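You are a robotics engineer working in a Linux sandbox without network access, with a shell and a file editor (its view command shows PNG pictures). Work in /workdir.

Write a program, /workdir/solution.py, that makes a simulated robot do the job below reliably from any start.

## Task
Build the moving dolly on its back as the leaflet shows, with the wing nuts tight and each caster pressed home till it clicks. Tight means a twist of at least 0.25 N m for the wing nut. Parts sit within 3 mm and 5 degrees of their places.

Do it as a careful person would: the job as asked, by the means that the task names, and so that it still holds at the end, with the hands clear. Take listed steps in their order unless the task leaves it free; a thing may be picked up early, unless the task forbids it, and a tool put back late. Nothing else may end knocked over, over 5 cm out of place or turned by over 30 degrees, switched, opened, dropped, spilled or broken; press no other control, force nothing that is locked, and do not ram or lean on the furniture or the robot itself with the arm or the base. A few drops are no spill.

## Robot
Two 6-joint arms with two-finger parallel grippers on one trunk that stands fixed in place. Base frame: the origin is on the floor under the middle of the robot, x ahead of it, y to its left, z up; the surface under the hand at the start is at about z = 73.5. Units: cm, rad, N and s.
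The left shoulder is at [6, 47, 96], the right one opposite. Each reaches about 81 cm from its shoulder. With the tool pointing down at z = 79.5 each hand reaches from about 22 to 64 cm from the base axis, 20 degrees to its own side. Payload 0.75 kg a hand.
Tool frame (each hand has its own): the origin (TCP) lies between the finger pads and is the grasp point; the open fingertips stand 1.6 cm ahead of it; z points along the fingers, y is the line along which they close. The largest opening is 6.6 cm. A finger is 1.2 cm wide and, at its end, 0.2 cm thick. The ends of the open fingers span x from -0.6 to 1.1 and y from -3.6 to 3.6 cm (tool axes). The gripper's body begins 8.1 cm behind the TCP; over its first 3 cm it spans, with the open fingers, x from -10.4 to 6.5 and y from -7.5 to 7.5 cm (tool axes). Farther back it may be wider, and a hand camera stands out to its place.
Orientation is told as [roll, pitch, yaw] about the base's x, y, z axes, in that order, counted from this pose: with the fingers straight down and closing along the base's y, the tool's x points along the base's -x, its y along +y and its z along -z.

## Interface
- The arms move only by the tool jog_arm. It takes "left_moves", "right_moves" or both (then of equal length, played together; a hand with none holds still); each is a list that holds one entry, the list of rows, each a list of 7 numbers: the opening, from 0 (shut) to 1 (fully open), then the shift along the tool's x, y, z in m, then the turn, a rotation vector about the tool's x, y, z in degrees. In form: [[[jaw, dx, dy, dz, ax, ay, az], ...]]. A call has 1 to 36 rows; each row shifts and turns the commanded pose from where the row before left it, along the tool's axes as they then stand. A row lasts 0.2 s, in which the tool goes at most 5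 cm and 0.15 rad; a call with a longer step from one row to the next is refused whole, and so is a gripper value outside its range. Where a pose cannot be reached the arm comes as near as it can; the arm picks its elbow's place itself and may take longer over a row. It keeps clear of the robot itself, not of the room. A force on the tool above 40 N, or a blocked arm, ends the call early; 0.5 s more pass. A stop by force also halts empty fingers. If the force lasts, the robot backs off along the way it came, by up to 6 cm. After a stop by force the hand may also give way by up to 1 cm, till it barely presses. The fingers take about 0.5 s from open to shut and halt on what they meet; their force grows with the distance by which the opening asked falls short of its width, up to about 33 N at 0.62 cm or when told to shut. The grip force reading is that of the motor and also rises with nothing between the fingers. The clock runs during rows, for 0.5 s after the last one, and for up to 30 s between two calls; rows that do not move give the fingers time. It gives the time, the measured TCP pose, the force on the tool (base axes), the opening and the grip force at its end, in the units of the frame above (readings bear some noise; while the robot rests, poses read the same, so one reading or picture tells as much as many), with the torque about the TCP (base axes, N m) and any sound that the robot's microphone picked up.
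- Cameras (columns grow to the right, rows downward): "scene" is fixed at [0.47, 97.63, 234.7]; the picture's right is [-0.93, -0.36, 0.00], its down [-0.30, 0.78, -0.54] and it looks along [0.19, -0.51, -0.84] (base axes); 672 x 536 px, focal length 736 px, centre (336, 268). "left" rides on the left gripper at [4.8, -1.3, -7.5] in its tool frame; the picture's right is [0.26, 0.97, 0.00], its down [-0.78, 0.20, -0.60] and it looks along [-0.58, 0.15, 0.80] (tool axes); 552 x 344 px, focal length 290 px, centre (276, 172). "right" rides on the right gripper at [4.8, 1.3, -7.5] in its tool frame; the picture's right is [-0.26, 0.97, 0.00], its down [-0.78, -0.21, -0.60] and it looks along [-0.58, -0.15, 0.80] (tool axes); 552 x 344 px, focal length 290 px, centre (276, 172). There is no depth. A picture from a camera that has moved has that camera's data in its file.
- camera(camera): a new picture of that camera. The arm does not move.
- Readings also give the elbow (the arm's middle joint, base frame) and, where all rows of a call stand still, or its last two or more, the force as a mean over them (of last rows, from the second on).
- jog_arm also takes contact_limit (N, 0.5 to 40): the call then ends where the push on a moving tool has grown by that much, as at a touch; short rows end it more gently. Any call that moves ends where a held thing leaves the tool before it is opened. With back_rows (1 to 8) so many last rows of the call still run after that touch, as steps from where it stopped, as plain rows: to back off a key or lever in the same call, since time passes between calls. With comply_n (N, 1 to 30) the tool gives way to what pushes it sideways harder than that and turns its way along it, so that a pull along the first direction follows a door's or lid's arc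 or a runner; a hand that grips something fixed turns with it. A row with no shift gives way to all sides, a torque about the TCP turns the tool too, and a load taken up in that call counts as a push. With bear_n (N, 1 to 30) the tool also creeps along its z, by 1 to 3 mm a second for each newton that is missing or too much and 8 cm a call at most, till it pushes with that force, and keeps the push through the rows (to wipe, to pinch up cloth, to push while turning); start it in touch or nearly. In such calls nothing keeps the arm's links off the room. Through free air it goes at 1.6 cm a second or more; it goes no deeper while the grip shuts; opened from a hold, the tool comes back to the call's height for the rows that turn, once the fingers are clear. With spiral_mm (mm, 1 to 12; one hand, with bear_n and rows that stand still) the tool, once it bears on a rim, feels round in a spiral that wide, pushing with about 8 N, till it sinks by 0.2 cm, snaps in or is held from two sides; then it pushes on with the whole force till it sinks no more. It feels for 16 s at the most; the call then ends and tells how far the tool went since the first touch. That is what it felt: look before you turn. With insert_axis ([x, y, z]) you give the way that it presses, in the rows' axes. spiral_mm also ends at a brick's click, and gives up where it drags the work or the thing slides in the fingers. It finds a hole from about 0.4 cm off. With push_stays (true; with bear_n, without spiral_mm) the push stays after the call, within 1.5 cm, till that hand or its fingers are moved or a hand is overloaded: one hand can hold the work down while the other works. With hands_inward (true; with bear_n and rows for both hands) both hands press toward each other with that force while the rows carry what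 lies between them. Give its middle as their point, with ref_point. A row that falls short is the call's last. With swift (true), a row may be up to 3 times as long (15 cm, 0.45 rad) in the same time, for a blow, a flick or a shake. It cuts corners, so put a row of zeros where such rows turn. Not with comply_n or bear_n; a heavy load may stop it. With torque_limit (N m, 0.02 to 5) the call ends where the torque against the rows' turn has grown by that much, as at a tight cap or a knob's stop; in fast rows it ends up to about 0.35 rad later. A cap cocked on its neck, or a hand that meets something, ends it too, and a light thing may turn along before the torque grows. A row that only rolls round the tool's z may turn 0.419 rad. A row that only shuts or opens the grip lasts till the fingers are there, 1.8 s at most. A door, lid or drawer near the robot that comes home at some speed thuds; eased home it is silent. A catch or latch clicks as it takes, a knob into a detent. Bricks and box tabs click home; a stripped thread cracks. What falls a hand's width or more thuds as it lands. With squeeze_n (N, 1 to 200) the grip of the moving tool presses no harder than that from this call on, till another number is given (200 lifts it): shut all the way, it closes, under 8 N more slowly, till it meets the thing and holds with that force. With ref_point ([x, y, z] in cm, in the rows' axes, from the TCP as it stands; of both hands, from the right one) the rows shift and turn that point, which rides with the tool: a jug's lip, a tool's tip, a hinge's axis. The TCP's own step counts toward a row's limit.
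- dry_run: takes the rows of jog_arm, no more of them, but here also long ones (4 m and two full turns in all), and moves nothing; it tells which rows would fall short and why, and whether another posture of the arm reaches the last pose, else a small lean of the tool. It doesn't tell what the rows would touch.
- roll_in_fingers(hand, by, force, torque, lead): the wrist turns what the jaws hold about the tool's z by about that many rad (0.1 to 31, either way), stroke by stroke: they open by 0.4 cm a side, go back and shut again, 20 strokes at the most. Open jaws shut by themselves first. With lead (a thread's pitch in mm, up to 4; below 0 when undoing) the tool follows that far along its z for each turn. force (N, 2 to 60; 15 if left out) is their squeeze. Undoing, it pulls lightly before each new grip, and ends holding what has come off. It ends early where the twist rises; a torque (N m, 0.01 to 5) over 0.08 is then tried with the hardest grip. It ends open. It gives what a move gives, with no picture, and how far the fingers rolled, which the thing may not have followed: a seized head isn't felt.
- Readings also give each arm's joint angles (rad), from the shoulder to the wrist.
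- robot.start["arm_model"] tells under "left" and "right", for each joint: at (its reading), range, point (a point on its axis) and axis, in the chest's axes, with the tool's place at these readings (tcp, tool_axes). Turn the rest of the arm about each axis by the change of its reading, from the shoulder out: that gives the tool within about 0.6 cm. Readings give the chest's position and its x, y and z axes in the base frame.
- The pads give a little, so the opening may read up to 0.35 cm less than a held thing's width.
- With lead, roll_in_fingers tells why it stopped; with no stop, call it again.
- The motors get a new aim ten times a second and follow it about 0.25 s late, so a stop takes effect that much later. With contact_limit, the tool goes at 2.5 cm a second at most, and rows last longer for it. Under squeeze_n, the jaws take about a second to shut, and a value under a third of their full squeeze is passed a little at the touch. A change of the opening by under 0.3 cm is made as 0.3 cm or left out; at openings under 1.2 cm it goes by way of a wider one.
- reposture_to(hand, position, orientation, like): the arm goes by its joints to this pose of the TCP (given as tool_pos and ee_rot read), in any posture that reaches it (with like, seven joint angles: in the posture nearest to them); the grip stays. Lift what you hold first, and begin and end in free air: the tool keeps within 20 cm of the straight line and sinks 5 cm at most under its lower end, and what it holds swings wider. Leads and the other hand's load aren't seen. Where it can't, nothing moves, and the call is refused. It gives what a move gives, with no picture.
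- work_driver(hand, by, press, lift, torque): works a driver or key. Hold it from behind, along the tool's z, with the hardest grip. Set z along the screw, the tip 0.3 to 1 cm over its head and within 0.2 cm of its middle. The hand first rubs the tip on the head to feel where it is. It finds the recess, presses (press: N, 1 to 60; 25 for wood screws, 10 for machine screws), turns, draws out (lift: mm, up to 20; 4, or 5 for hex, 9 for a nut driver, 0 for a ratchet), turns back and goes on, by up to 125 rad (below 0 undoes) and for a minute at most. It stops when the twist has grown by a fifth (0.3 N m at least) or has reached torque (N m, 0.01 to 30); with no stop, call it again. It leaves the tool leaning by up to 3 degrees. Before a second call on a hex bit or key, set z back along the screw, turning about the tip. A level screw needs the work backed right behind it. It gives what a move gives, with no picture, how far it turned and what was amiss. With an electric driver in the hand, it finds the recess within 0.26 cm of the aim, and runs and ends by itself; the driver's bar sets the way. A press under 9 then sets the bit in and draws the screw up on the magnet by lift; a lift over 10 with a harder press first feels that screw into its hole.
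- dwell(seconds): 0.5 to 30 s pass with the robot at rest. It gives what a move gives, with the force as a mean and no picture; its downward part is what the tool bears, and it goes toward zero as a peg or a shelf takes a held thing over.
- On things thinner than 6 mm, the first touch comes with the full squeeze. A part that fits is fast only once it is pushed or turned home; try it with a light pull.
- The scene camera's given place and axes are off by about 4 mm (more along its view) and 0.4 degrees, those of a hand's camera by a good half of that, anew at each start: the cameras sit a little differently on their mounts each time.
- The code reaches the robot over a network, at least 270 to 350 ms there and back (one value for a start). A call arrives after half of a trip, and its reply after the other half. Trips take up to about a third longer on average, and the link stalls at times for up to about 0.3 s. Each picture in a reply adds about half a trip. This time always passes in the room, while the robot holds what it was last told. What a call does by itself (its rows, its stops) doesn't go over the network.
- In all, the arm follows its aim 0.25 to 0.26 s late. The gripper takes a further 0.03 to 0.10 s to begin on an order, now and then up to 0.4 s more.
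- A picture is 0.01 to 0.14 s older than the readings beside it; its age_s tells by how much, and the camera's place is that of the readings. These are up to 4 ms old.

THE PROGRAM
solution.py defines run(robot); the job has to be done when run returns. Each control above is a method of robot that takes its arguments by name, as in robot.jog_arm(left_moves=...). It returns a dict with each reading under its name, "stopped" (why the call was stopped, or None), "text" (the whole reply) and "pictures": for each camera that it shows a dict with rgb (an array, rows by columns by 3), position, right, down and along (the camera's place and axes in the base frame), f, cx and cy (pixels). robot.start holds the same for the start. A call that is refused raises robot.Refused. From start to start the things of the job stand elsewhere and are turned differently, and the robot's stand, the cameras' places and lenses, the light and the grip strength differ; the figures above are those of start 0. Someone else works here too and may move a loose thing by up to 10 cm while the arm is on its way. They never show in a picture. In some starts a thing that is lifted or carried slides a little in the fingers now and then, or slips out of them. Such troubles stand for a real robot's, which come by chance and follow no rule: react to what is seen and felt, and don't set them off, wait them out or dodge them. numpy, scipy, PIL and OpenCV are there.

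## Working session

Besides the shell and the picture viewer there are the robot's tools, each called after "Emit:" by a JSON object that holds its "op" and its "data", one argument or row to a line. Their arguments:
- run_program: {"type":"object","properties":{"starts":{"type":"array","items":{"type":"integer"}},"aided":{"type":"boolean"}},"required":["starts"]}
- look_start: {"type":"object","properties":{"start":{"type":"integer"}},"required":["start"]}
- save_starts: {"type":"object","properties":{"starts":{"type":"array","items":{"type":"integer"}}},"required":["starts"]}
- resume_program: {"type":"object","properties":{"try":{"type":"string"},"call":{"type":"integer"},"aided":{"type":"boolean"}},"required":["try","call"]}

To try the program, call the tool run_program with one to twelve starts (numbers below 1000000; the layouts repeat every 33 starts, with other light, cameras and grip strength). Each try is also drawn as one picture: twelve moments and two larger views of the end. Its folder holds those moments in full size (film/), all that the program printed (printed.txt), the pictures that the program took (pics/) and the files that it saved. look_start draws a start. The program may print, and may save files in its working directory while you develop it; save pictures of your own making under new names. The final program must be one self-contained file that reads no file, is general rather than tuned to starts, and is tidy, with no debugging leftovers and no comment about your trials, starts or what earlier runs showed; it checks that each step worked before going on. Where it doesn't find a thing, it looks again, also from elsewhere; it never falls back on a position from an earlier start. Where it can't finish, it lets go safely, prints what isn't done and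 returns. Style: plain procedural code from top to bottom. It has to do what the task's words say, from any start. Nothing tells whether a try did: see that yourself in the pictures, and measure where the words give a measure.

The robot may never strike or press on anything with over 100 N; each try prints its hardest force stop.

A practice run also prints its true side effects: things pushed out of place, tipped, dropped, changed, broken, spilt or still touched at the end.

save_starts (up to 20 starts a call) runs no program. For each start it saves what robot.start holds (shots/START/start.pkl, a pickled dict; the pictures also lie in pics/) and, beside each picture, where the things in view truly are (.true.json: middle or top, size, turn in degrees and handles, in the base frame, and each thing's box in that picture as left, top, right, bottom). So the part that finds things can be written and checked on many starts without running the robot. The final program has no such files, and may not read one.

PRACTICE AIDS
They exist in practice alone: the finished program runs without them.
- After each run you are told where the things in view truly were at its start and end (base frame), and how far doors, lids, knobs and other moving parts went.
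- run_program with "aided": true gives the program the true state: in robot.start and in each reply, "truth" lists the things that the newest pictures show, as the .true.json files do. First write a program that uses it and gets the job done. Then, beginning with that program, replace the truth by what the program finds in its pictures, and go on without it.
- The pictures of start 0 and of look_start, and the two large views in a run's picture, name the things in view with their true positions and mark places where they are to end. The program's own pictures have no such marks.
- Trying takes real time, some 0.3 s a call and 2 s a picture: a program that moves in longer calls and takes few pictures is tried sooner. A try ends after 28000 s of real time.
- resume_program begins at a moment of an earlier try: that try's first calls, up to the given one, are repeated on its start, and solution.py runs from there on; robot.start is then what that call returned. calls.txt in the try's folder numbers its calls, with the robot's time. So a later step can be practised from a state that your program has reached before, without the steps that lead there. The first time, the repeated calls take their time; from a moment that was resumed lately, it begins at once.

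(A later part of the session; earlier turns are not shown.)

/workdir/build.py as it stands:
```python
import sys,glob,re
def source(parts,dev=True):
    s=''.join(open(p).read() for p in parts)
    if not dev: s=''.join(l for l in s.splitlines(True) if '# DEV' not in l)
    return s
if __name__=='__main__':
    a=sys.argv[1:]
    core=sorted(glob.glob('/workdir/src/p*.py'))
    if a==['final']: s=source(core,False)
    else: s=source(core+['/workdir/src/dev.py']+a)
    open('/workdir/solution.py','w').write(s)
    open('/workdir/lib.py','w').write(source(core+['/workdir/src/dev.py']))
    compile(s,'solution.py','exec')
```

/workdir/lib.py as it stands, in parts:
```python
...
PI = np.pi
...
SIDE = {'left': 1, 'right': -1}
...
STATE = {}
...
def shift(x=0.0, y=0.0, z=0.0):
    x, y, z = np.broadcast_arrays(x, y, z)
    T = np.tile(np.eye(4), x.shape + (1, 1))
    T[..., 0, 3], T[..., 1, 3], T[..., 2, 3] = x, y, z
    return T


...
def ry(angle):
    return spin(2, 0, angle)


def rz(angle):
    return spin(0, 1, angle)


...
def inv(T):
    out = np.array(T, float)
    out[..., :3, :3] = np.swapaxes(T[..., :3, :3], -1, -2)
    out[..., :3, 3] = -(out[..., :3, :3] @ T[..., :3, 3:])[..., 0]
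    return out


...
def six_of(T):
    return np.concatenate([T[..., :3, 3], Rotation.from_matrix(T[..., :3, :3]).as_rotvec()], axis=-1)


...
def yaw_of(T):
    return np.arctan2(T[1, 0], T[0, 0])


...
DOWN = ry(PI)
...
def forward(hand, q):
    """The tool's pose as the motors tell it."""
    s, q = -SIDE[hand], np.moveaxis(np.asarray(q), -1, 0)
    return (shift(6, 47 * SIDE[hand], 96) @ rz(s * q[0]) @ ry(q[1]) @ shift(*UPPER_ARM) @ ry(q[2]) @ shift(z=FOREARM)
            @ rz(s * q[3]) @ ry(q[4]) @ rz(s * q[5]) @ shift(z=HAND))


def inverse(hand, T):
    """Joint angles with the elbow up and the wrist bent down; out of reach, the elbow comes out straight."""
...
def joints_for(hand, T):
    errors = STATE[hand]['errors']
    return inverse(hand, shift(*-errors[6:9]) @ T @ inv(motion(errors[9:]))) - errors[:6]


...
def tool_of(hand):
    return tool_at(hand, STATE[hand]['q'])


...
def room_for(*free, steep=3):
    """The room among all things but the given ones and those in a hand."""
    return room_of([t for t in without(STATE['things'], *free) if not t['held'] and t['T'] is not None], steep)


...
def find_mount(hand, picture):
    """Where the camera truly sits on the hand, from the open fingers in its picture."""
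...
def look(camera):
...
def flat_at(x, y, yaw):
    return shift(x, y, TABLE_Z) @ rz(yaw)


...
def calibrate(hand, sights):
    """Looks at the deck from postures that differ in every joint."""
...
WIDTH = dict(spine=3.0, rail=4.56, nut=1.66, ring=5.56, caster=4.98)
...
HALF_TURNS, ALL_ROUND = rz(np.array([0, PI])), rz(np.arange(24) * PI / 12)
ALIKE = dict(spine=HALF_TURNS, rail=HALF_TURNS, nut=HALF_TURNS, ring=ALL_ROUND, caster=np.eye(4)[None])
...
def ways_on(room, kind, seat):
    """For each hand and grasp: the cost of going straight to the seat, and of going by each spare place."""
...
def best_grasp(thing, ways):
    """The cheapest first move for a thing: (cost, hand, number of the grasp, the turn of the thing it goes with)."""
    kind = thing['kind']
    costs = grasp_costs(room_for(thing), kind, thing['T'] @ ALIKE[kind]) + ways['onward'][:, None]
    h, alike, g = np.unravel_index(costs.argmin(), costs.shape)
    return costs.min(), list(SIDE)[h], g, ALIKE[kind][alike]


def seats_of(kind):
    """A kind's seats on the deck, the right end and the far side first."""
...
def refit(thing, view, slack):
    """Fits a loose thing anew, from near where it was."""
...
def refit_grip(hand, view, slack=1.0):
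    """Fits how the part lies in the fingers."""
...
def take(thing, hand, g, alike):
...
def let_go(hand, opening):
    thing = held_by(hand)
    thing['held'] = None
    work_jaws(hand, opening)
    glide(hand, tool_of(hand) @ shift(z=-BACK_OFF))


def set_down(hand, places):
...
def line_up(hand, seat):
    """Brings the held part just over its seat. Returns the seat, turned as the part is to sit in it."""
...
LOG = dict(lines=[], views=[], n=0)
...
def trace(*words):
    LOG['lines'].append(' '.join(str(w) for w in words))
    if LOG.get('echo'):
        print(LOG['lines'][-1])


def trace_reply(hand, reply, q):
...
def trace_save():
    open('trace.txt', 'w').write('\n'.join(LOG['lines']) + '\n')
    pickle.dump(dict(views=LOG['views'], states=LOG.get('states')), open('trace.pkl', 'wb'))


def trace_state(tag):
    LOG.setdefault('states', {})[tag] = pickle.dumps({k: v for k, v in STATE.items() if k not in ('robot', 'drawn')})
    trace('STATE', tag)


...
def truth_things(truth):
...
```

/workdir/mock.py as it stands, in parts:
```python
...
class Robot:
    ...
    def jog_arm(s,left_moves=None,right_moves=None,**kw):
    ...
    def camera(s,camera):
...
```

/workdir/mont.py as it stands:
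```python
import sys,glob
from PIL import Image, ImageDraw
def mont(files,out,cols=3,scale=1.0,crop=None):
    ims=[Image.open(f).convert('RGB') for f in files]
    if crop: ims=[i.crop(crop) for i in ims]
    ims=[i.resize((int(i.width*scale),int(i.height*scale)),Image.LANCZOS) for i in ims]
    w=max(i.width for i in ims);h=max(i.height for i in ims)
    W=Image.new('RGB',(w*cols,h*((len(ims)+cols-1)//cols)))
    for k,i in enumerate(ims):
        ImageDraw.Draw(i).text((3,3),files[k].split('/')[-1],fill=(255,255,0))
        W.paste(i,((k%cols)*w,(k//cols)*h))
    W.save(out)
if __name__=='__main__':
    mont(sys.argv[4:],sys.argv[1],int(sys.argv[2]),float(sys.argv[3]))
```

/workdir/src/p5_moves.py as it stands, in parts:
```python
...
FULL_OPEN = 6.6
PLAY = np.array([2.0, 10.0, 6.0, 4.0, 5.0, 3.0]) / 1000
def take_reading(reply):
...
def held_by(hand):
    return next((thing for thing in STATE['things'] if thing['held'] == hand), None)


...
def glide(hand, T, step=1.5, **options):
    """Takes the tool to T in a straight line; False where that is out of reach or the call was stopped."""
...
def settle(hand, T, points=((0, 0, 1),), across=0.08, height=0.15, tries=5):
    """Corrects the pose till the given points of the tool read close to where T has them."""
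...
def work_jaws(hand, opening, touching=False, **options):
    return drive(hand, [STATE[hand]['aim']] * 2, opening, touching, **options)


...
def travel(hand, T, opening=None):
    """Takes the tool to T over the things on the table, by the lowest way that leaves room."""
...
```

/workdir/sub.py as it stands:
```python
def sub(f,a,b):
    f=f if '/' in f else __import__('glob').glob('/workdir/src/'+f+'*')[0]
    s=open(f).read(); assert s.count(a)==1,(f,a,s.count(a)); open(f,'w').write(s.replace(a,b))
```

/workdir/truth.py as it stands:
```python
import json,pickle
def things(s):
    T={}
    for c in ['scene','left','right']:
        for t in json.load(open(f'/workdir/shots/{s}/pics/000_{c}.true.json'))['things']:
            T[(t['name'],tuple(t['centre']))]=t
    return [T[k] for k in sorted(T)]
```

```bash
cd /workdir && python mont.py v/m.png 3 0.8 runs/010_start12/f0{18,20,22,30,33,35}.jpg
```

```text
(no output)
```

View /workdir/v/m.png

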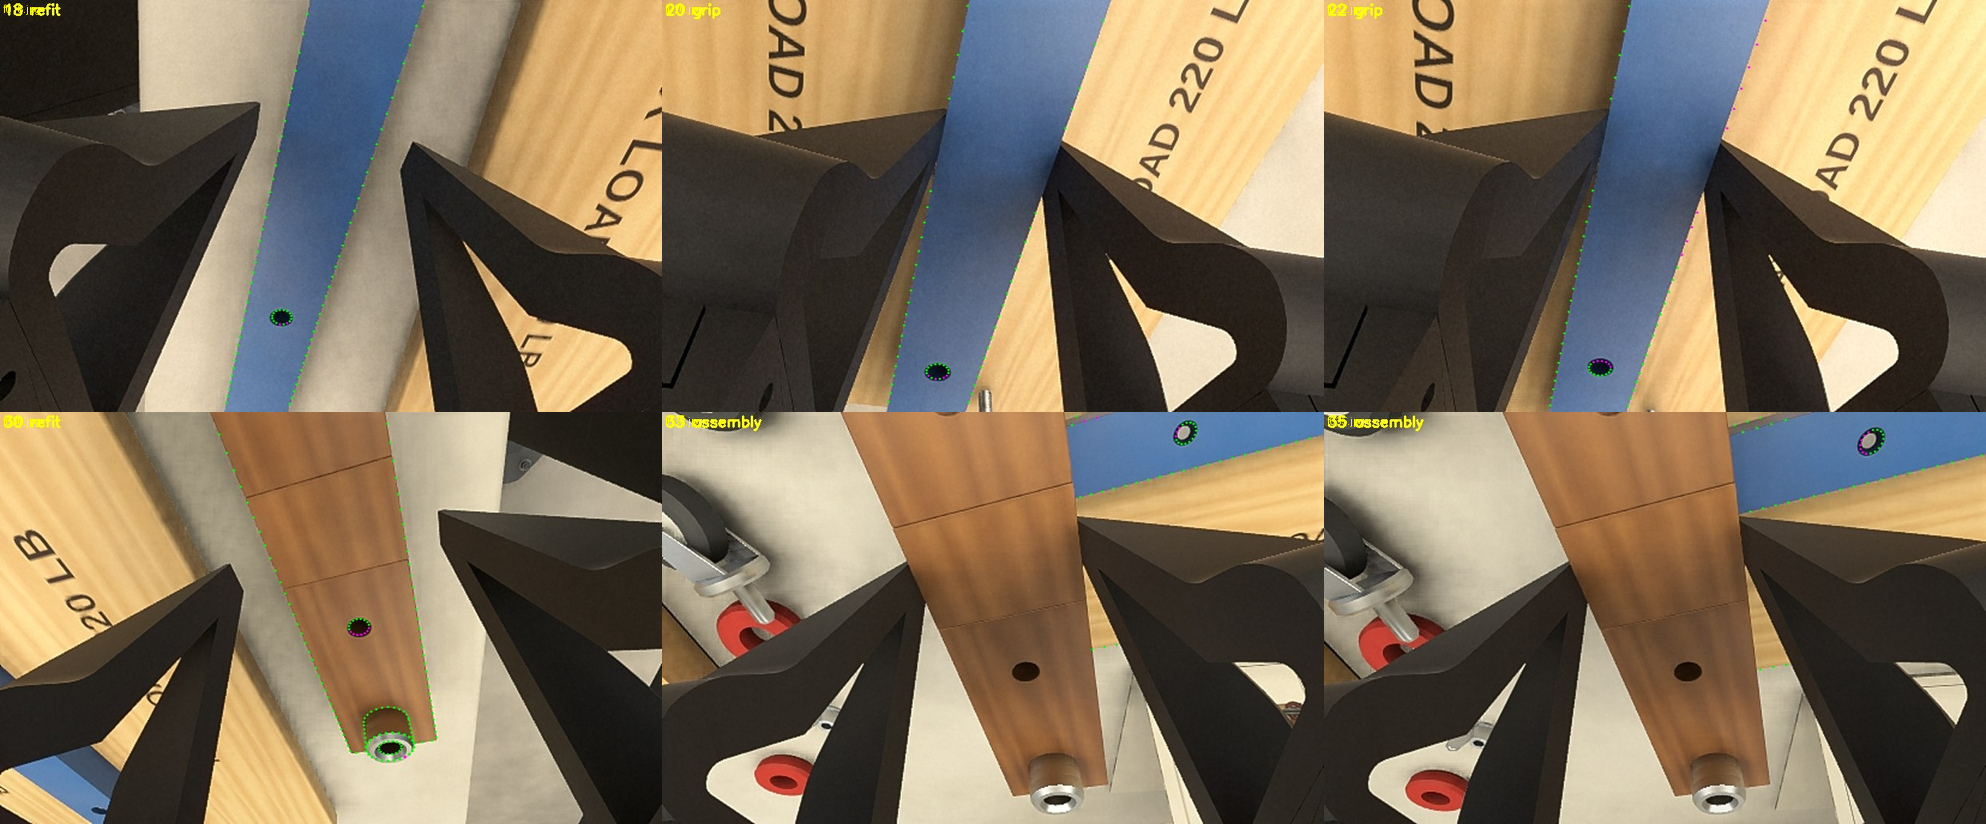

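```bash
cd /workdir && ls -la --time-style=full-iso runs/010_start12 | awk '{print $7,$9}' | sed -n '4,6p;46,56p'; head -c 1500 runs/010_start12/calls.txt; echo; grep -c . runs/010_start12/calls.txt; cat runs/010_start12/printed.txt | head; ls runs/010_start12/pics | head -4; cat mock.py | head -70
```

```text
00:00:00.000000000 calls.txt
21:29:35.674479086 f001.jpg
21:29:37.375251202 f002.jpg
21:32:04.126391707 f042.jpg
21:32:04.149676743 f043.jpg
21:32:20.713388156 f044.jpg
21:32:36.061388803 film
00:00:00.000000000 film.png
21:32:20.681398288 pics
21:29:30.453380975 printed.txt
21:29:30.151453185 solution.py
21:32:23.249388263 trace.pkl
21:32:23.246498342 trace.txt
1 4.5 s jog_arm
2 8.1 s jog_arm
3 8.4 s camera
4 10.8 s jog_arm
5 11.2 s camera
6 18.3 s jog_arm
7 18.7 s camera
8 22.1 s jog_arm
9 22.4 s camera
10 25.0 s jog_arm
11 25.4 s camera
12 29.2 s jog_arm
13 29.6 s camera
14 32.4 s jog_arm
15 32.7 s camera
16 35.3 s jog_arm
17 35.6 s camera
18 40.8 s jog_arm
19 46.7 s jog_arm
20 47.0 s camera
21 50.3 s jog_arm
22 50.6 s camera
23 58.1 s jog_arm
24 58.5 s camera
25 61.5 s jog_arm
26 61.9 s camera
27 66.2 s jog_arm
28 66.5 s camera
29 69.7 s jog_arm
30 70.0 s camera
31 72.9 s jog_arm
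32 73.3 s camera
33 76.5 s jog_arm
34 76.8 s camera
35 81.2 s jog_arm
36 81.5 s camera
37 83.0 s jog_arm
38 84.0 s jog_arm
39 84.3 s camera
40 86.0 s jog_arm
41 87.1 s jog_arm
42 88.1 s jog_arm
43 89.2 s jog_arm
44 90.3 s jog_arm
45 91.7 s jog_arm
46 93.4 s jog_arm
47 93.7 s camera
48 102.2 s jog_arm
49 102.5 s camera
50 104.0 s jog_arm
51 105.0 s jog_arm
52 106.1 s jog_arm
53 106.4 s camera
54 107.9 s jog_arm
55 109.2 s jog_arm
56 110.2 s jog_arm
57 111.3 s jog_arm
58 112.3 s jog_arm
59 113.5 s jog_arm
60 115.0 s jog_arm
61 116.4 s jog_arm
62 117.5 s jog_arm
63 118.9 s jog_arm
64 120.6 s jog_arm
65 120.9 s camera
66 125.5 s jog_arm
67 125.8 s camera
68 127.3 s jog_arm
69 127.7 s camera
70 129.3 s jog_arm
71 130.4 s jog_arm
72 131.8 s jog_arm
73 133.5 s jog_arm
74 133.9 s camera
75 138.7 s jog_arm
76 139.7 s jog_arm
77 141.0 s jog_arm
78 142.4 s jog_arm
79 144.1 s jog_arm
80 144.4 s camera
81 151.2 s jog_arm
82 156.9 s jog_arm
83 157.3 s camera
84 159.1 
144
000_left.json
000_left.png
000_right.json
000_right.png
"""A crude stand-in for the robot: perfect joints, ray-cast pictures, things stick to shut fingers."""
import sys,runpy,pickle,os
import numpy as np, cv2
import lib as L
from scipy.spatial.transform import Rotation
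from truth import things
class Robot:
    class Refused(Exception): pass
    def __init__(s,start):
        s.start=pickle.load(open(f'/workdir/shots/{start}/start.pkl','rb')); s.start['truth']=things(start)
        s.things=L.truth_things(things(start)); s.t=0; s.calls=0; s.pics=0
        s.T={h:L.frame(Rotation.from_euler('xyz',s.start[h+'_ee_rot']).as_matrix(),s.start[h+'_tool_pos'])@L.DOWN for h in L.SIDE}
        s.w={h:6.6 for h in L.SIDE}; s.C=dict(s.T); s.scene=dict(s.start['pictures']['scene'])
        s.start['pictures']={h:s.camera(h)['pictures'][h] for h in s.start['pictures']}
    def reply(s):
        r=dict(time=s.t,stopped=None,text='')
        for h in L.SIDE:
            r.update({h+'_tool_pos':s.T[h][:3,3].round(2).tolist(),h+'_ee_rot':Rotation.from_matrix((s.T[h]@L.DOWN)[:3,:3]).as_euler('xyz').round(3).tolist(),h+'_width':s.w[h],h+'_force':[0,0,0],h+'_wrist_torque':[0,0,0],h+'_grasp_force':0})
        return r
    def jog_arm(s,left_moves=None,right_moves=None,**kw):
        s.calls+=1
        for h,m in (('left',left_moves),('right',right_moves)):
            if not m: continue
            assert 1<=len(m[0])<=36
            for row in m[0]:
                six=np.r_[np.array(row[1:4])*100,np.radians(row[4:])]
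                assert 0<=row[0]<=1 and np.linalg.norm(six[:3])<=5 and (np.linalg.norm(six[3:])<=.15 or (abs(six[:5]).max()<1e-9 and abs(six[5])<=.419)),row
                s.C[h]=s.C[h]@L.motion(six); s.t+=.2; qc=L.inverse(h,s.C[h]); s.T[h]=L.forward(h,L.inverse(h,s.T[h]).clip(qc-L.PLAY*1.2,qc+L.PLAY*1.2))
                held=[t for t in s.things if t['held']==h]
                if held and row[0]*6.6>L.WIDTH[held[0]['kind']]: held[0]['held']=None; held=[]
                if not held and row[0]*6.6<s.w[h]:
                    for t in s.things:
                        if t['kind'] in L.WIDTH and row[0]*6.6<L.WIDTH[t['kind']]<s.w[h] and L.depth_in(t['kind'],L.apply(L.inv(t['T'])@s.T[h],[(.3,y*L.WIDTH[t['kind']],1.14) for y in (-.4,.4)])).min()>-.1:
                            t.update(held=h,grip=L.inv(s.T[h])@t['T']); held=[t]; break
                s.w[h]=L.WIDTH[held[0]['kind']]-.1 if held else row[0]*6.6
                for t in held: t['T']=s.T[h]@t['grip']
        s.t+=.8
        return s.reply()
    def camera(s,camera):
        s.pics+=1
        if camera=='scene': p=dict(s.scene); shape=(536,672); extra=[]
        else:
            T=s.T[camera]@L.told_mount(camera); shape=(344,552); extra=L.fingers_at(s.T[camera],s.w[camera])
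            p=dict(position=T[:3,3],right=T[:3,0],down=T[:3,1],along=T[:3,2],f=290.3,cx=276,cy=172)
        p['rgb']=np.zeros(shape+(3,),np.uint8); v=L.view_of(p)
        px=np.stack(np.meshgrid(np.arange(shape[1]),np.arange(shape[0])),-1).reshape(-1,2)
        d,stuff,face,_=L.cast(v['T'][:3,3],L.rays_of(v,px),s.things+extra)
        t=L.TINT[stuff]; face[stuff==0]=[0,0,1]
        g=t[:,0]-(t[:,1]-t[:,2])/3+np.log(.7+.3*face[:,2].clip(0)+.1*face[:,0])
        im=185*np.exp(np.c_[g+t[:,1],g,g-t[:,2]]).reshape(shape+(3,))
        p['rgb']=(cv2.GaussianBlur(im,(0,0),.6)+np.random.normal(0,1.5,im.shape)).clip(0,255).astype(np.uint8)
        return dict(pictures={camera:p})
if __name__=='__main__':
    os.makedirs('/tmp/mock',exist_ok=True); os.system('rm -f /tmp/mock/*'); os.chdir('/tmp/mock')
    r=Robot(int(sys.argv[1])); runpy.run_path('/workdir/solution.py')['run'](r); print('calls',r.calls,'pics',r.pics,'time',r.t)
```

```bash
cd /workdir && ls -la --time-style=full-iso runs/010_start22 | awk '{print $7,$9}' | grep -E "f001|trace.txt" ; python - <<'E'
from sub import sub
sub('dev',"    LOG['truth'] = reply.get('truth', LOG.get('truth'))\n","""    LOG['truth'] = reply.get('truth', LOG.get('truth'))
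    LOG.setdefault('raw', []).append(dict(hand=hand, order=inverse(hand, arm['order']), q=arm['q'], F=arm['force'], M=arm['torque'], held=(held_by(hand) or {}).get('kind'), t=reply['time'], stopped=reply['stopped']))
""")
sub('dev',"states=LOG.get('states'))","states=LOG.get('states'), raw=LOG.get('raw'))")
sub('dev',"    trace('STATE', tag)\n","""    trace('STATE', tag, 'call', LOG.get('calls'))


class Counted:
    def __init__(self, robot):
        self.robot = robot

    def __getattr__(self, name):
        item = getattr(self.robot, name)
        if name in ('start', 'Refused'):
            return item

        def call(**kw):
            reply = item(**kw)
            LOG['calls'] = LOG.get('calls', 0) + 1
            return reply
        return call


def resume(robot, run, tag):
    STATE.update(pickle.loads(pickle.load(open('/workdir/runs/%s/trace.pkl' % run, 'rb'))['states'][tag]), robot=Counted(robot))
""")
sub('p7',"ways = [(shift(z=0.85) @ ry(t), 0) for t in tilts]","ways = [(shift(-0.25, 0, 0.85) @ ry(t), 0) for t in tilts]")
E
cat > src/x2.py <<'E'


def begin(robot):
    STATE.update(robot=Counted(robot), things=[])
    for hand in SIDE:
        STATE[hand] = dict(errors=np.zeros(15), way=np.zeros(6), play=PLAY, touching=False, opening=FULL_OPEN, parked=False)
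    take_reading(robot.start)
    for hand in SIDE:
        arm = STATE[hand]
        arm.update(aim=arm['q'], order=forward(hand, arm['q']), mount=find_mount(hand, robot.start['pictures'][hand]))
    th = truth_things(robot.start['truth'])
    STATE.update(things=th, deck=[t for t in th if t['kind'] == 'deck'][0])
    STATE['leaflet'] = flat_at(STATE['deck']['T'][0, 3] + 18, STATE['deck']['T'][1, 3] + 2, 0)
    sights = []
    for hand in ('right', 'left'):
        calibrate(hand, sights)
    trace('deck', STATE['deck']['T'][:3, 3], np.degrees(yaw_of(STATE['deck']['T'])))
    trace_state('calibrated')


def bring(kind, seat, line=True):
    loose = [t for t in STATE['things'] if t['kind'] == kind and t['seat'] is None]
    for leg in range(5):
        ways = ways_on(room_for(), kind, seat)
        plans = [best_grasp(t, ways) for t in loose]
        k = np.argmin([p[0] for p in plans])
        (cost, hand, g, alike), thing = plans[k], loose[k]
        h = list(SIDE).index(hand)
        trace('PLAN', kind, thing['T'][:3, 3], hand, g, round(cost, 1))
        if not take(thing, hand, g, alike):
            trace('take failed')
            if thing['held'] and STATE[hand]['width'] < WIDTH[kind] - 0.6 or not thing['held']:
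                thing['held'] = None
                continue
        if ways['straight'][h, g] <= ways['onward'][h, g]:
            return hand, thing, line_up(hand, seat)
        set_down(hand, ways['places'][ways['by_place'][h, :, g].argmin()] @ ALIKE[kind])
        loose = [thing]


def special(hand, rows, **options):
    arm = STATE[hand]
    reply = STATE['robot'].jog_arm(**{hand + '_moves': [rows]}, **options)
    take_reading(reply)
    arm.update(aim=arm['q'], order=forward(hand, arm['q']), way=np.zeros(6), touching=False)
    trace_reply(hand, reply, arm['q'])
    return reply


def where(tag, thing, seat):
    trace(tag, six_of(inv(STATE['deck']['T'] @ seat) @ thing['T']).round(3).tolist())


def spiral(hand, thing, seat, force, width):
    axis = (-forward(hand, STATE[hand]['q'])[:3, :3].T @ (forward(hand, STATE[hand]['q'])[:3, :3] @ tool_of(hand)[:3, :3].T @ [0, 0, 1])).tolist()
    where('before spiral', thing, seat)
    special(hand, [[0] * 7] * 3, bear_n=force, spiral_mm=width, insert_axis=axis)
    where('after spiral', thing, seat)


def run(robot):
    try:
        begin(robot)
        for kind in ('spine', 'rail', 'nut'):
            for n, seat in enumerate(seats_of(kind)[:2]):
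                hand, thing, seat = bring(kind, seat)
                trace_state('%s%d lined' % (kind, n))
                if kind != 'nut':
                    glide(hand, shift(0.18, 0.18) @ tool_of(hand))
                spiral(hand, thing, seat, 10, 5)
                if kind == 'nut':
                    trace_state('nut%d on' % n)
                    refit_grip(hand, look(hand))
                    special(hand, [[0, 0, 0, 0, 0, 0, 15.0]] * 6, bear_n=4)
                    where('turned', thing, seat)
                    refit_grip(hand, look(hand))
                    thing['held'] = None
                    let_go_at = STATE[hand]['q']
                    work_jaws(hand, FULL_OPEN)
                    look(hand)
                    glide(hand, shift(z=3) @ tool_of(hand))
                    refit(thing, look(hand), 0.3)
                    where('RESULT', thing, seat)
                    thing.update(seat=seat)
                    trace_state('nut%d' % n)
                    continue
                if (inv(STATE['deck']['T'] @ seat) @ thing['T'])[2, 3] > 0.4:
                    special(hand, [[0] * 7] * 15, bear_n=8)
                    where('after bear', thing, seat)
                let_go(hand, WIDTH[kind] + 1.0)
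                refit(thing, look(hand), 0.3)
                where('RESULT', thing, seat)
                thing.update(seat=seat, T=STATE['deck']['T'] @ seat)
                trace_state('%s%d' % (kind, n))
    finally:
        trace_save()
E
python build.py src/x2.py && timeout 500 python mock.py 12 && tail -5 /tmp/mock/trace.txt | cut -c1-200
```

```text
21:29:37.132297688 f001.jpg
21:32:13.083774814 trace.txt
calls 100 pics 59 time 227.7999999999983
    r t=228 at [ 44.49 -12.32  83.28] off [-0.2  -0.15 -0.78] w 6.6 g 0 F [0 0 0] M [0 0 0]  
view 64 refit nut 0.04/99
moved [ 0.2   0.08 -0.    0.    0.    0.  ]
RESULT [-0.058, -0.038, 1.181, 0.004, -0.004, -1.563]
STATE nut1 call 156
```

Emit:
{"op": "run_program", "data": {
  "starts": [12,0],
  "aided": true
}}

```text
start 12: the program ran to its end; ended at 376 s after 184 calls; force stops 0; side effects: none; picture: runs/011_start12/film.png
truly, at the start (base frame, cm): dolly deck middle [47.5, 4.7, 76.1], turned -85.0 degrees; dolly spine middle [29.7, 5.8, 74.3], turned -92.0 degrees; dolly rail middle [45.4, 34.5, 75.7], turned -84.0 degrees; dolly rail middle [46.4, 44.4, 75.7], turned 84.0 degrees; bumper ring middle [32.9, -30.0, 74.2], turned -95.0 degrees; bumper ring middle [41.5, -30.5, 74.2], turned -94.0 degrees; bumper ring middle [56.6, -29.2, 74.2], turned 180.0 degrees; bumper ring middle [73.2, -36.8, 74.2], turned 93.0 degrees; wing nut middle [26.4, -18.8, 74.7], turned -98.0 degrees; stem caster middle [53.6, -46.8, 75.1], turned 80.0 degrees; wing nut middle [66.0, -29.1, 74.7], turned 41.0 degrees; stem caster middle [35.7, -48.2, 75.1], turned -87.0 degrees; wing nut middle [55.7, -20.5, 74.7], turned -37.0 degrees; stem caster middle [42.1, -21.2, 75.1], turned -5.0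 degrees; wing nut middle [73.7, -29.1, 74.7], turned 58.0 degrees; stem caster middle [50.4, -28.5, 75.1], turned -83.0 degrees
truly, at the end (base frame, cm): dolly deck middle [47.3, 4.5, 76.1], turned -86.0 degrees; dolly spine middle [47.3, 4.5, 76.1], turned 94.0 degrees; dolly rail middle [48.5, -12.1, 77.5], turned -86.0 degrees; dolly rail middle [46.2, 21.1, 77.5], turned 95.0 degrees; bumper ring middle [32.9, -30.0, 74.2], turned -95.0 degrees; bumper ring middle [41.5, -30.5, 74.2], turned -94.0 degrees; bumper ring middle [56.6, -29.2, 74.2], turned 180.0 degrees; bumper ring middle [73.2, -36.8, 74.2], turned 93.0 degrees; wing nut middle [44.3, -12.4, 80.0], turned 111.0 degrees; stem caster middle [53.6, -46.8, 75.1], turned 80.0 degrees; wing nut middle [66.0, -29.1, 74.7], turned 41.0 degrees; stem caster middle [35.7, -48.2, 75.1], turned -87.0 degrees; wing nut middle [52.7, -11.8, 80.0], turned 64.0 degrees; stem caster middle [42.1, -21.2, 75.1], turned -5.0 degrees; wing nut middle [73.7, -29.1, 74.7], turned 58.0 degrees; stem caster middle [50.4, -28.5, 75.1], turned -83.0 degrees

start 0: the program crashed; ended at 106 s after 53 calls; force stops 0; side effects: none; picture: runs/011_start0/film.png
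truly, at the start (base frame, cm): dolly deck middle [41.8, -0.2, 76.1], turned -87.0 degrees; dolly spine middle [22.9, 0.3, 74.3], turned -89.0 degrees; dolly rail middle [39.1, 25.0, 75.7], turned -90.0 degrees; dolly rail middle [45.4, 42.1, 75.7], turned -168.0 degrees; bumper ring middle [24.1, -34.7, 74.2], turned -90.0 degrees; bumper ring middle [35.7, -51.7, 74.2], turned 115.0 degrees; bumper ring middle [48.4, -54.8, 74.2], turned 92.0 degrees; bumper ring middle [62.6, -37.2, 74.2], turned -143.0 degrees; stem caster middle [40.3, -34.2, 75.1], turned 1.0 degrees; wing nut middle [22.5, -44.3, 74.7], turned -167.0 degrees; stem caster middle [38.8, -42.0, 78.6], turned 90.0 degrees; wing nut middle [44.0, -24.7, 74.7], turned 53.0 degrees; stem caster middle [32.8, -55.9, 75.4], turned 57.0 degrees; wing nut middle [50.5, -24.4, 74.7], turned -166.0 degrees; stem caster middle [44.4, -29.8, 75.2], turned 138.0 degrees; caster stand middle [42.5, -43.0, 75.2], turned -90.0 degrees
truly, at the end (base frame, cm): dolly deck middle [41.8, -0.2, 76.1], turned -87.0 degrees; dolly spine middle [22.9, 0.3, 74.3], turned -89.0 degrees; dolly rail middle [39.1, 25.0, 75.7], turned -90.0 degrees; dolly rail middle [45.4, 42.1, 75.7], turned -168.0 degrees; bumper ring middle [24.1, -34.7, 74.2], turned -90.0 degrees; bumper ring middle [35.7, -51.7, 74.2], turned 115.0 degrees; bumper ring middle [48.4, -54.8, 74.2], turned 92.0 degrees; bumper ring middle [62.6, -37.2, 74.2], turned -143.0 degrees; wing nut middle [30.9, -29.2, 74.7], turned 99.0 degrees; stem caster middle [40.3, -34.2, 75.1], turned 1.0 degrees; wing nut middle [22.5, -44.3, 74.7], turned -167.0 degrees; stem caster middle [38.8, -42.0, 78.6], turned 90.0 degrees; wing nut middle [44.0, -24.7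, 74.7], turned 53.0 degrees; stem caster middle [32.8, -55.9, 75.4], turned 57.0 degrees; wing nut middle [50.5, -24.4, 74.7], turned -166.0 degrees; stem caster middle [44.4, -29.8, 75.2], turned 138.0 degrees
Traceback (most recent call last):
  File "solution.py", line 1239, in run
    hand, thing, seat = bring(kind, seat)
    ^^^^^^^^^^^^^^^^^
TypeError: cannot unpack non-iterable NoneType object
```

```bash
cd /workdir && awk '/STATE spine0 lined/{f=1} f' runs/011_start12/trace.txt | awk '/lined/{p=1} /PLAN/{p=0} p' | cut -c1-420
```

```text
STATE spine0 lined call 57
    l t=111 at [47.37  4.8  78.95] off [-0.18 -0.19  0.02] w 2.92 g 33.0 F [-5.   4.5  0.5] M [0.04 0.07 0.  ]  
before spiral [0.026, -0.077, 1.578, -0.003, 0.001, -0.004]
    l t=120 at [47.2   4.87 77.58] off [0. 0. 0.] w 2.92 g 32.9 F [-2.3  2.6  5.4] M [-0.15 -0.14  0.02] stopped in row 3 (left hand): it sank and bears again, or is held from two sides; the commanded pose is now the measured one the left tool went since the first touch: [-0.22, 0.14, -1.13] | stopped in row 3 (left hand): it sank and bears again, or is held from two sides; the commanded pose is now the measured one
after spiral [0.084, 0.068, 0.217, -0.015, 0.017, -0.005]
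    l t=121 at [47.21  4.87 77.58] off [ 0.01 -0.    0.  ] w 4.02 g 0.1 F [-0.8  0.8  0.5] M [0.03 0.09 0.01]  
    l t=123 at [47.14  5.71 81.75] off [ 0.01  0.06 -0.26] w 4.02 g 0.1 F [ 9.5 -9.3 -3.7] M [-0.12 -0.12  0.  ]  
view 24 refit spine 0.96/102
moved [-0.05  0.05  0.01  0.   -0.01  0.  ]
RESULT [0.035, 0.119, 0.227, -0.015, 0.01, -0.001]
STATE spine0 call 62
STATE rail0 lined call 95
    r t=179 at [ 48.47 -11.93  82.58] off [-0.05 -0.11  0.03] w 4.56 g 33.3 F [-9.8 -8.2 -2.5] M [ 0.17 -0.11 -0.05]  
before spiral [-0.074, 0.095, 3.83, -0.007, -0.006, 0.003]
    r t=192 at [ 48.46 -12.17  78.78] off [0. 0. 0.] w 4.56 g 33.5 F [8.  6.5 4.7] M [-0.44  0.21  0.03] stopped in row 3 (right hand): it sank and bears again, or is held from two sides; the commanded pose is now the measured one the right tool went since the first touch: [-0.14, -0.38, -3.6] | stopped in row 3 (right hand): it sank and bears again, or is held from two sides; the commanded pose is now the measured o
after spiral [0.155, 0.061, 0.023, -0.007, -0.003, -0.002]
    r t=194 at [ 48.47 -12.14  78.78] off [0.01 0.03 0.  ] w 5.56 g 0.0 F [4.6 5.3 0. ] M [-0.2   0.1   0.03]  
    r t=195 at [ 48.23 -12.38  82.88] off [-0.19 -0.22 -0.39] w 5.56 g 0.1 F [ 1.3  0.  -4.6] M [ 0.13 -0.15  0.02]  
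view 36 refit rail 0.83/138
moved [ 0.06 -0.07  0.03 -0.    0.   -0.  ]
RESULT [0.218, -0.004, 0.056, -0.011, -0.002, -0.004]
STATE rail0 call 100
STATE rail1 lined call 122
    l t=231 at [46.45 21.44 82.68] off [-0.05 -0.14  0.01] w 4.56 g 32.9 F [-3.1  1.2 -2.9] M [ 0.12  0.13 -0.04]  
before spiral [0.217, -0.146, 3.905, -0.001, -0.004, 0.006]
    l t=249 at [45.97 21.2  81.58] off [0. 0. 0.] w 4.56 g 33.0 F [-6.1  6.4  6. ] M [-0.04 -0.3   0.  ]  the left tool went since the first touch: [-0.86, -0.07, -0.84]
after spiral [-0.031, 0.274, 2.795, -0.023, 0.008, 0.02]
    l t=253 at [45.98 21.16 81.53] off [0. 0. 0.] w 4.56 g 33.1 F [-3.7  5.   6.8] M [ 0.07  0.22 -0.06]  
after bear [-0.065, 0.267, 2.745, -0.023, 0.007, 0.012]
    l t=254 at [45.65 20.82 81.19] off [-0.33 -0.34 -0.34] w 5.56 g 0.1 F [-2.2  1.1  2.4] M [ 0.13  0.1  -0.01]  
    l t=256 at [45.44 20.92 85.02] off [-0.12  0.06 -0.67] w 5.56 g 0.0 F [-0.1  0.6 -4.9] M [-0.07 -0.14  0.  ]  
view 44 refit rail 0.28/144
moved [-0.68  0.02 -0.02  0.   -0.   -0.01]
RESULT [-0.065, 0.267, 2.745, -0.023, 0.007, 0.012]
STATE rail1 call 128
STATE nut0 lined call 148
before spiral [-0.041, 0.02, 1.097, -0.0, 0.001, 0.002]
    r t=311 at [ 52.46 -12.19  80.9 ] off [0. 0. 0.] w 1.46 g 33.0 F [19.2 12.1  8.3] M [-0.01  0.2   0.  ]  the right tool went since the first touch: [-0.28, -0.16, -0.16]
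after spiral [0.006, 0.171, 0.848, -0.045, -0.025, 0.009]
STATE nut0 on call 149
view 52 grip nut 0.57/69
slid [0.019, 0.016, -0.022, 0.0, -0.011, -0.008]
    r t=313 at [ 52.25 -12.24  80.82] off [0. 0. 0.] w 1.38 g 32.7 F [12.2  7.3  8.6] M [-0.13 -0.29  0.08]  right hand out of reach, approached as far as the arm can: row 4 (row 4: joint 6 at its end (1 is at the shoulder); short by 0.0 cm and 0.087 rad)
turned [-0.119, 0.25, 0.796, -0.0, -0.034, -0.918]
view 53 grip nut 0.39/84
slid [0.192, -0.033, 0.012, 0.007, -0.037, 0.0]
    r t=315 at [ 52.22 -12.2   80.82] off [-0.03  0.04 -0.  ] w 6.6 g 0.1 F [ 2.4  1.2 -0.3] M [-0.04  0.03  0.01]  right hand out of reach, approached as far as the arm can: row 1 (row 1: joint 6 at its end (1 is at the shoulder); short by 0.0 cm and 0.052 rad)
view 54 refit nut 0.51/97
moved [ 0.09  0.03 -0.   -0.    0.   -0.09]
RESULT [-0.036, 0.196, 0.794, -0.001, -0.033, -1.004]
STATE nut0 call 155
STATE nut1 lined call 176
before spiral [0.077, 0.029, 1.072, 0.005, 0.0, 0.004]
    r t=367 at [ 44.3  -12.57  80.52] off [0. 0. 0.] w 1.54 g 33.2 F [-6.5 -3.6 10.6] M [ 0.33 -0.08  0.02]  the right tool went since the first touch: [-0.36, -0.26, -0.12]
after spiral [-0.024, -0.084, 0.752, -0.025, 0.045, 0.026]
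STATE nut1 on call 177
view 62 grip nut 0.81/72
slid [0.03, -0.002, -0.001, 0.004, 0.039, 0.004]
    r t=370 at [ 44.22 -12.71  80.47] off [0. 0. 0.] w 1.54 g 33.4 F [-6.2 -3.1  9.1] M [ 0.17 -0.21  0.07]  
turned [0.029, -0.092, 0.69, -0.042, -0.009, -1.539]
view 63 grip nut 0.76/64
slid [0.034, 0.005, -0.024, 0.008, -0.039, 0.002]
    r t=373 at [ 44.24 -12.73  80.48] off [ 0.02 -0.02  0.01] w 6.58 g 0.1 F [-2.2 -2.1 -0.1] M [ 0.18 -0.14 -0.01]  
    r t=375 at [ 44.38 -13.45  82.37] off [ 0.13 -0.72 -1.1 ] w 6.58 g 0.1 F [-0.7 -0.4 -4.6] M [ 0.14 -0.13 -0.05]  
view 64 refit nut 0.78/99
moved [-0.02  0.02  0.01  0.   -0.   -0.01]
RESULT [0.105, -0.07, 0.766, -0.005, 0.011, -1.549]
STATE nut1 call 184
```

```bash
cd /workdir && python mont.py v/m.png 3 0.8 runs/011_start12/f0{44,46,50,52,53,54,61,63,64}.jpg
```

```text
(no output)
```

View /workdir/v/m.png

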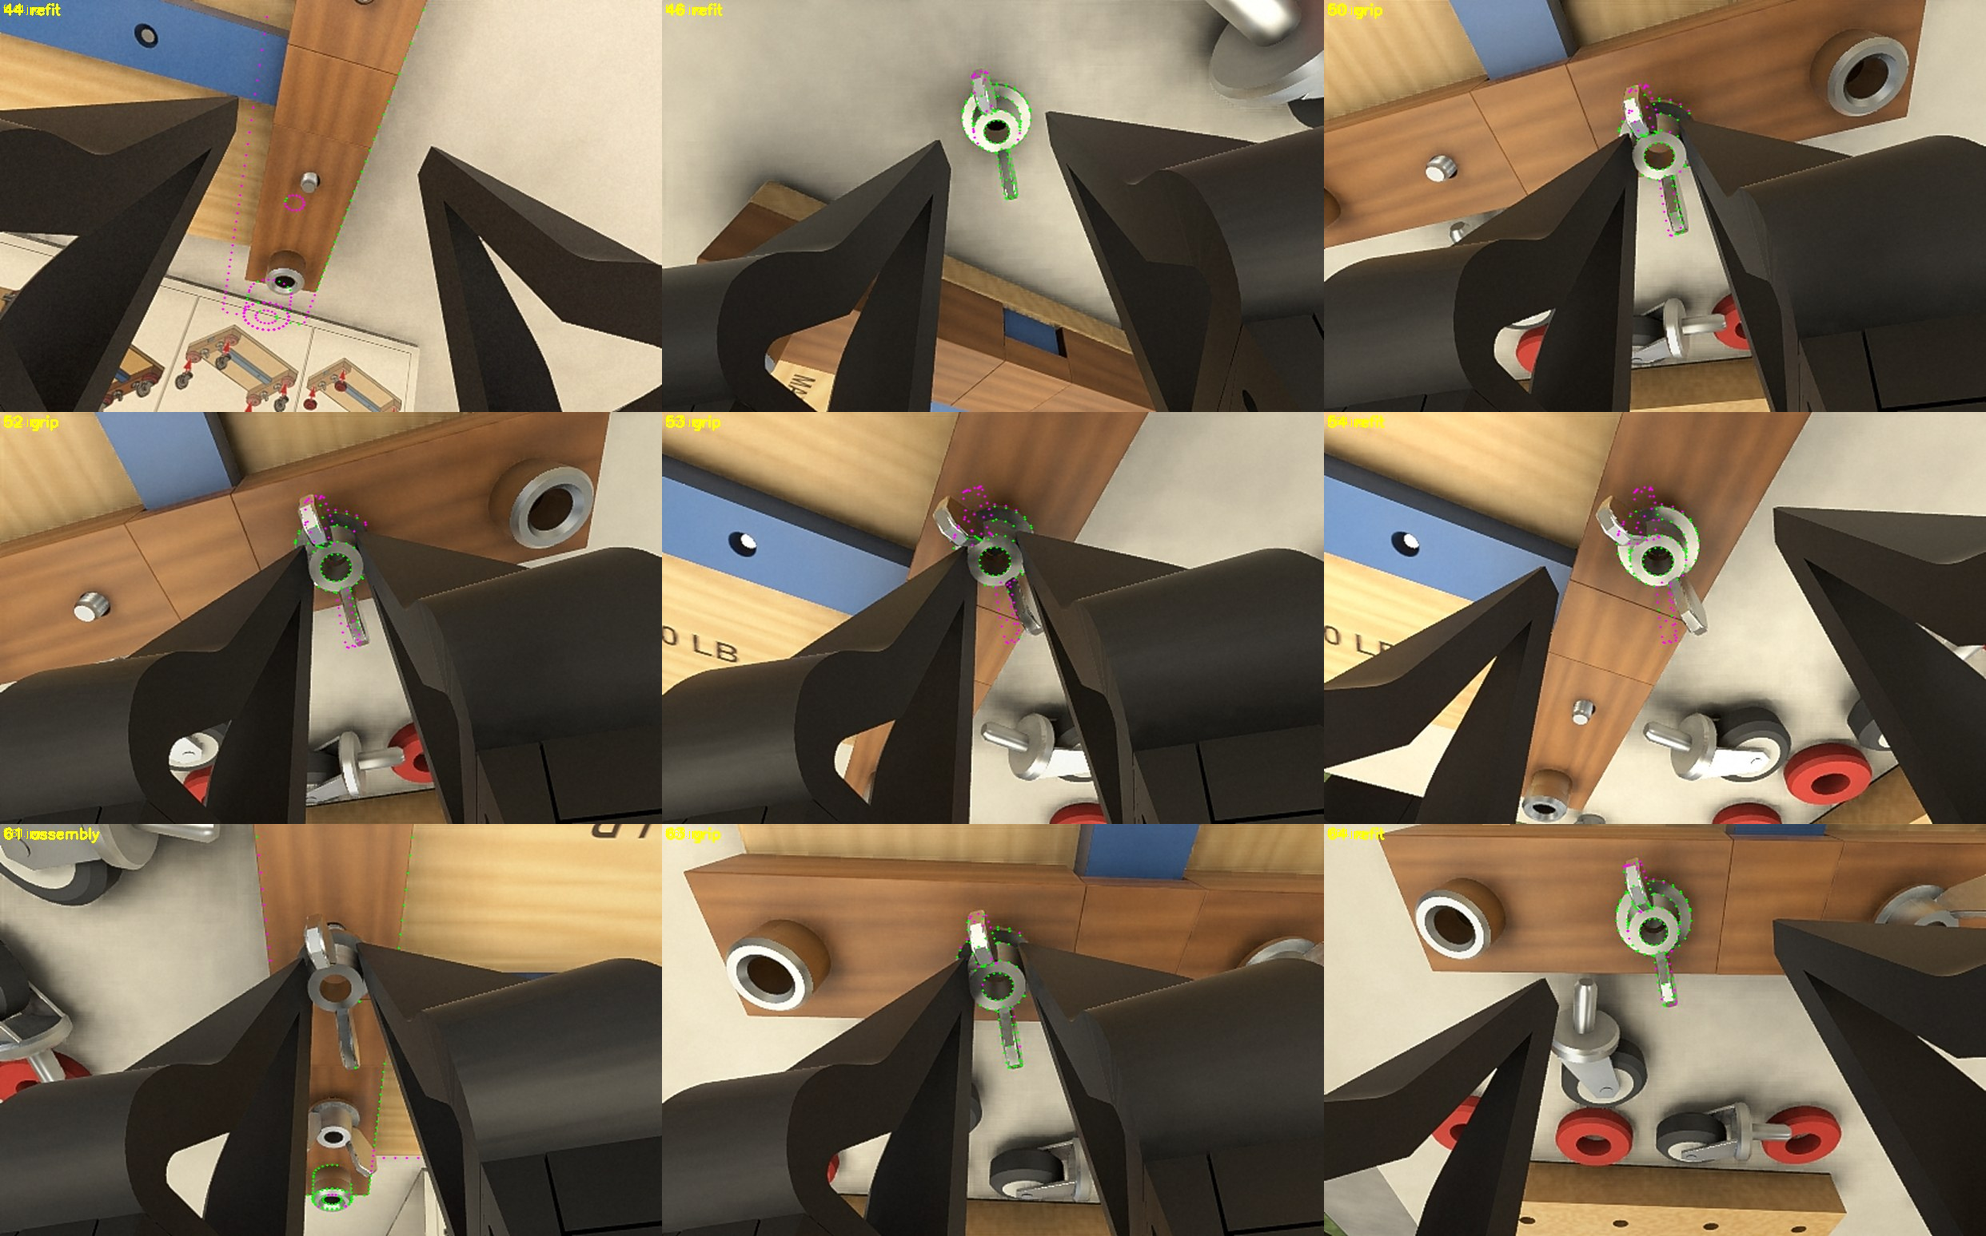

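```bash
cd /workdir && cat > v/fric.py <<'E'
import pickle,sys,numpy as np
sys.path.insert(0,'/workdir')
from lib import *
raw=pickle.load(open('runs/011_start12/trace.pkl','rb'))['raw']+pickle.load(open('runs/011_start0/trace.pkl','rb'))['raw']
def jac(hand,q):
    T=forward(hand,q); J=[]
    for j in range(6):
        d=np.zeros(6); d[j]=1e-5; U=forward(hand,q+d)
        J.append(np.r_[(U[:3,3]-T[:3,3])/100,Rotation.from_matrix(U[:3,:3]@T[:3,:3].T).as_rotvec()]/1e-5)
    return np.array(J).T
rows=[]
for r in raw:
    if r['stopped'] or abs(r['order']-r['q']).max()<1e-6: continue
    tau=-jac(r['hand'],r['q']).T@np.r_[r['F'],r['M']]
    rows.append((r['hand'],r['held'],r['order']-r['q'],tau,r['t']))
for hand in SIDE:
    R=[r for r in rows if r[0]==hand and r[1] is None]
    E=np.array([r[2] for r in R]); Tq=np.array([r[3] for r in R])
    print(hand,len(R))
    for j in range(6):
        ok=np.ones(len(E),bool)
        for _ in range(3):
            k,b=np.polyfit(Tq[ok,j],E[ok,j],1); res=E[:,j]-k*Tq[:,j]-b; ok=abs(res)<2.5*res[ok].std()
        print(j,'1/k mrad/Nm %.2f off %.2f res %.2f'%(k*1e3,b*1e3,res[ok].std()*1e3),'tau pct',np.percentile(Tq[:,j],[2,15,30,50,70,85,98]).round(2),'lag',np.percentile(E[:,j]*1e3,[2,15,50,85,98]).round(1))
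E
python v/fric.py
```

```text
left 55
0 1/k mrad/Nm 0.15 off 1.10 res 3.94 tau pct [-0.58 -0.28 -0.17  0.01  0.21  0.42  0.71] lag [-7.9 -2.3  2.2  5.6 15.6]
1 1/k mrad/Nm 4.03 off 2.81 res 12.56 tau pct [-2.21 -1.12 -0.42 -0.08  0.61  1.22  2.75] lag [-22.  -12.9   6.7  17.2  58.9]
2 1/k mrad/Nm 1.85 off 2.21 res 10.03 tau pct [-3.2  -2.41 -1.37  0.7   1.54  1.89  2.56] lag [-19.5  -9.1   1.7  14.7  30.9]
3 1/k mrad/Nm 10.50 off 1.14 res 6.36 tau pct [-0.26 -0.11 -0.07 -0.02  0.01  0.09  0.26] lag [-19.6  -4.2   0.6   7.6  16.3]
4 1/k mrad/Nm 1.27 off 0.34 res 7.78 tau pct [-2.61 -1.41 -0.91  0.04  0.6   1.1   1.7 ] lag [-70.5  -9.3  -0.8   7.4  17.2]
5 1/k mrad/Nm 33.38 off 0.92 res 6.02 tau pct [-0.08 -0.05 -0.03  0.01  0.02  0.04  0.06] lag [-14.7  -4.3   0.1   6.2  21.7]
right 44
0 1/k mrad/Nm -2.04 off 0.72 res 3.40 tau pct [-1.03 -0.48 -0.13 -0.02  0.22  0.43  1.03] lag [-22.7  -3.7   0.2   4.8  14.9]
1 1/k mrad/Nm 3.92 off 1.40 res 12.46 tau pct [-2.2  -1.17 -0.65 -0.28  0.3   1.37  2.91] lag [-30.3 -11.3   2.8  16.4  19.3]
2 1/k mrad/Nm 3.66 off -1.68 res 9.10 tau pct [-3.4  -2.71 -1.8   1.01  1.51  1.98  2.62] lag [-37.2 -17.   -1.4   8.5  27. ]
3 1/k mrad/Nm -5.83 off 1.08 res 5.65 tau pct [-0.18 -0.13 -0.06 -0.01  0.05  0.1   0.3 ] lag [-23.2  -6.5   0.2   7.1  16.1]
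4 1/k mrad/Nm 0.65 off 0.23 res 8.87 tau pct [-2.94 -1.91 -1.4   0.2   0.58  1.18  1.55] lag [-17.8  -8.2   0.4  11.2  58.4]
5 1/k mrad/Nm 144.30 off 0.55 res 5.86 tau pct [-0.08 -0.04 -0.02 -0.01  0.01  0.04  0.06] lag [-34.   -4.1  -0.7   6.   16.8]
```

```bash
cd /workdir && python - <<'E'
s=open('src/x2.py').read()
i=s.index('def run(robot)')
open('src/xlib.py','w').write(s[:i])
E
cat > src/x3.py <<'E'


def truth_near(thing):
    r = STATE['robot'].camera(camera='right')
    for t in r['truth']:
        if t['name'] == 'wing nut' and np.linalg.norm(np.array(t['centre'][:2]) - thing['T'][:2, 3]) < 2 or t['name'] == 'dolly deck':
            trace('      truth', t['name'], t['centre'], t['yaw'], t.get('tilt'))


def run(robot):
    try:
        resume(robot, '011_start12', 'nut1')
        hand = 'right'
        nuts = [t for t in STATE['things'] if t['kind'] == 'nut' and t['seat'] is not None]
        nuts.sort(key=lambda t: t['T'][0, 3])
        for nut, style in zip(nuts, ('hub', 'tips')):
            trace('NUT', style)
            seat = STATE['deck']['T'] @ nut['seat']
            nut['T'] = shift(*seat[:2, 3], seat[2, 3] + 0.78) @ rz(yaw_of(nut['T']) + (0.4 if style == 'tips' else 0))
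            grasp = shift(z=0.85 if style == 'hub' else 2.0) @ rz(0 if style == 'hub' else PI / 2) @ DOWN @ shift(-0.1, 0, -1.14)
            def tool():
                tools = shift(*nut['T'][:3, 3]) @ rz(yaw_of(nut['T'])) @ HALF_TURNS @ grasp
                return tools[abs(joints_for(hand, tools)[:, 5] + 1.4).argmin()]
            travel(hand, shift(z=3) @ tool(), FULL_OPEN)
            refit(nut, look(hand), 0.4)
            for stroke in range(18):
                glide(hand, tool(), opening=5.8)
                if stroke % 3 == 0:
                    settle(hand, tool(), across=0.12, tries=2)
                    refit(nut, look(hand), 0.2)
                    where('nut', nut, nut['seat'])
                    truth_near(nut)
                q = STATE[hand]['q']
                r = special(hand, [[0] * 7] + [[0, 0, 0, 0, 0, 0, 22.5]] * 8, torque_limit=0.3)
                trace('turned', round(STATE[hand]['q'][5] - q[5], 3), r['text'].count('sound'))
                if r['stopped']:
                    refit(nut, look(hand), 0.2)
                    truth_near(nut)
                    for k in range(3):
                        special(hand, [[0, 0, 0, 0, 0, 0, 2.0]] * 2)
                    refit(nut, look(hand), 0.2)
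                    truth_near(nut)
                back = STATE[hand]['q'][5] - q[5]
                special(hand, [[5.8 / 6.6] + [0] * 6] + [[5.8 / 6.6, 0, 0, 0, 0, 0, -np.degrees(back) / 9]] * 9)
                nut['T'] = shift(z=-0.06) @ nut['T']
                if r['stopped']:
                    break
            glide(hand, shift(z=3) @ tool_of(hand))
            trace_state('tight ' + style)
    finally:
        trace_save()
E
python build.py src/xlib.py src/x3.py
```

```text
(no output)
```

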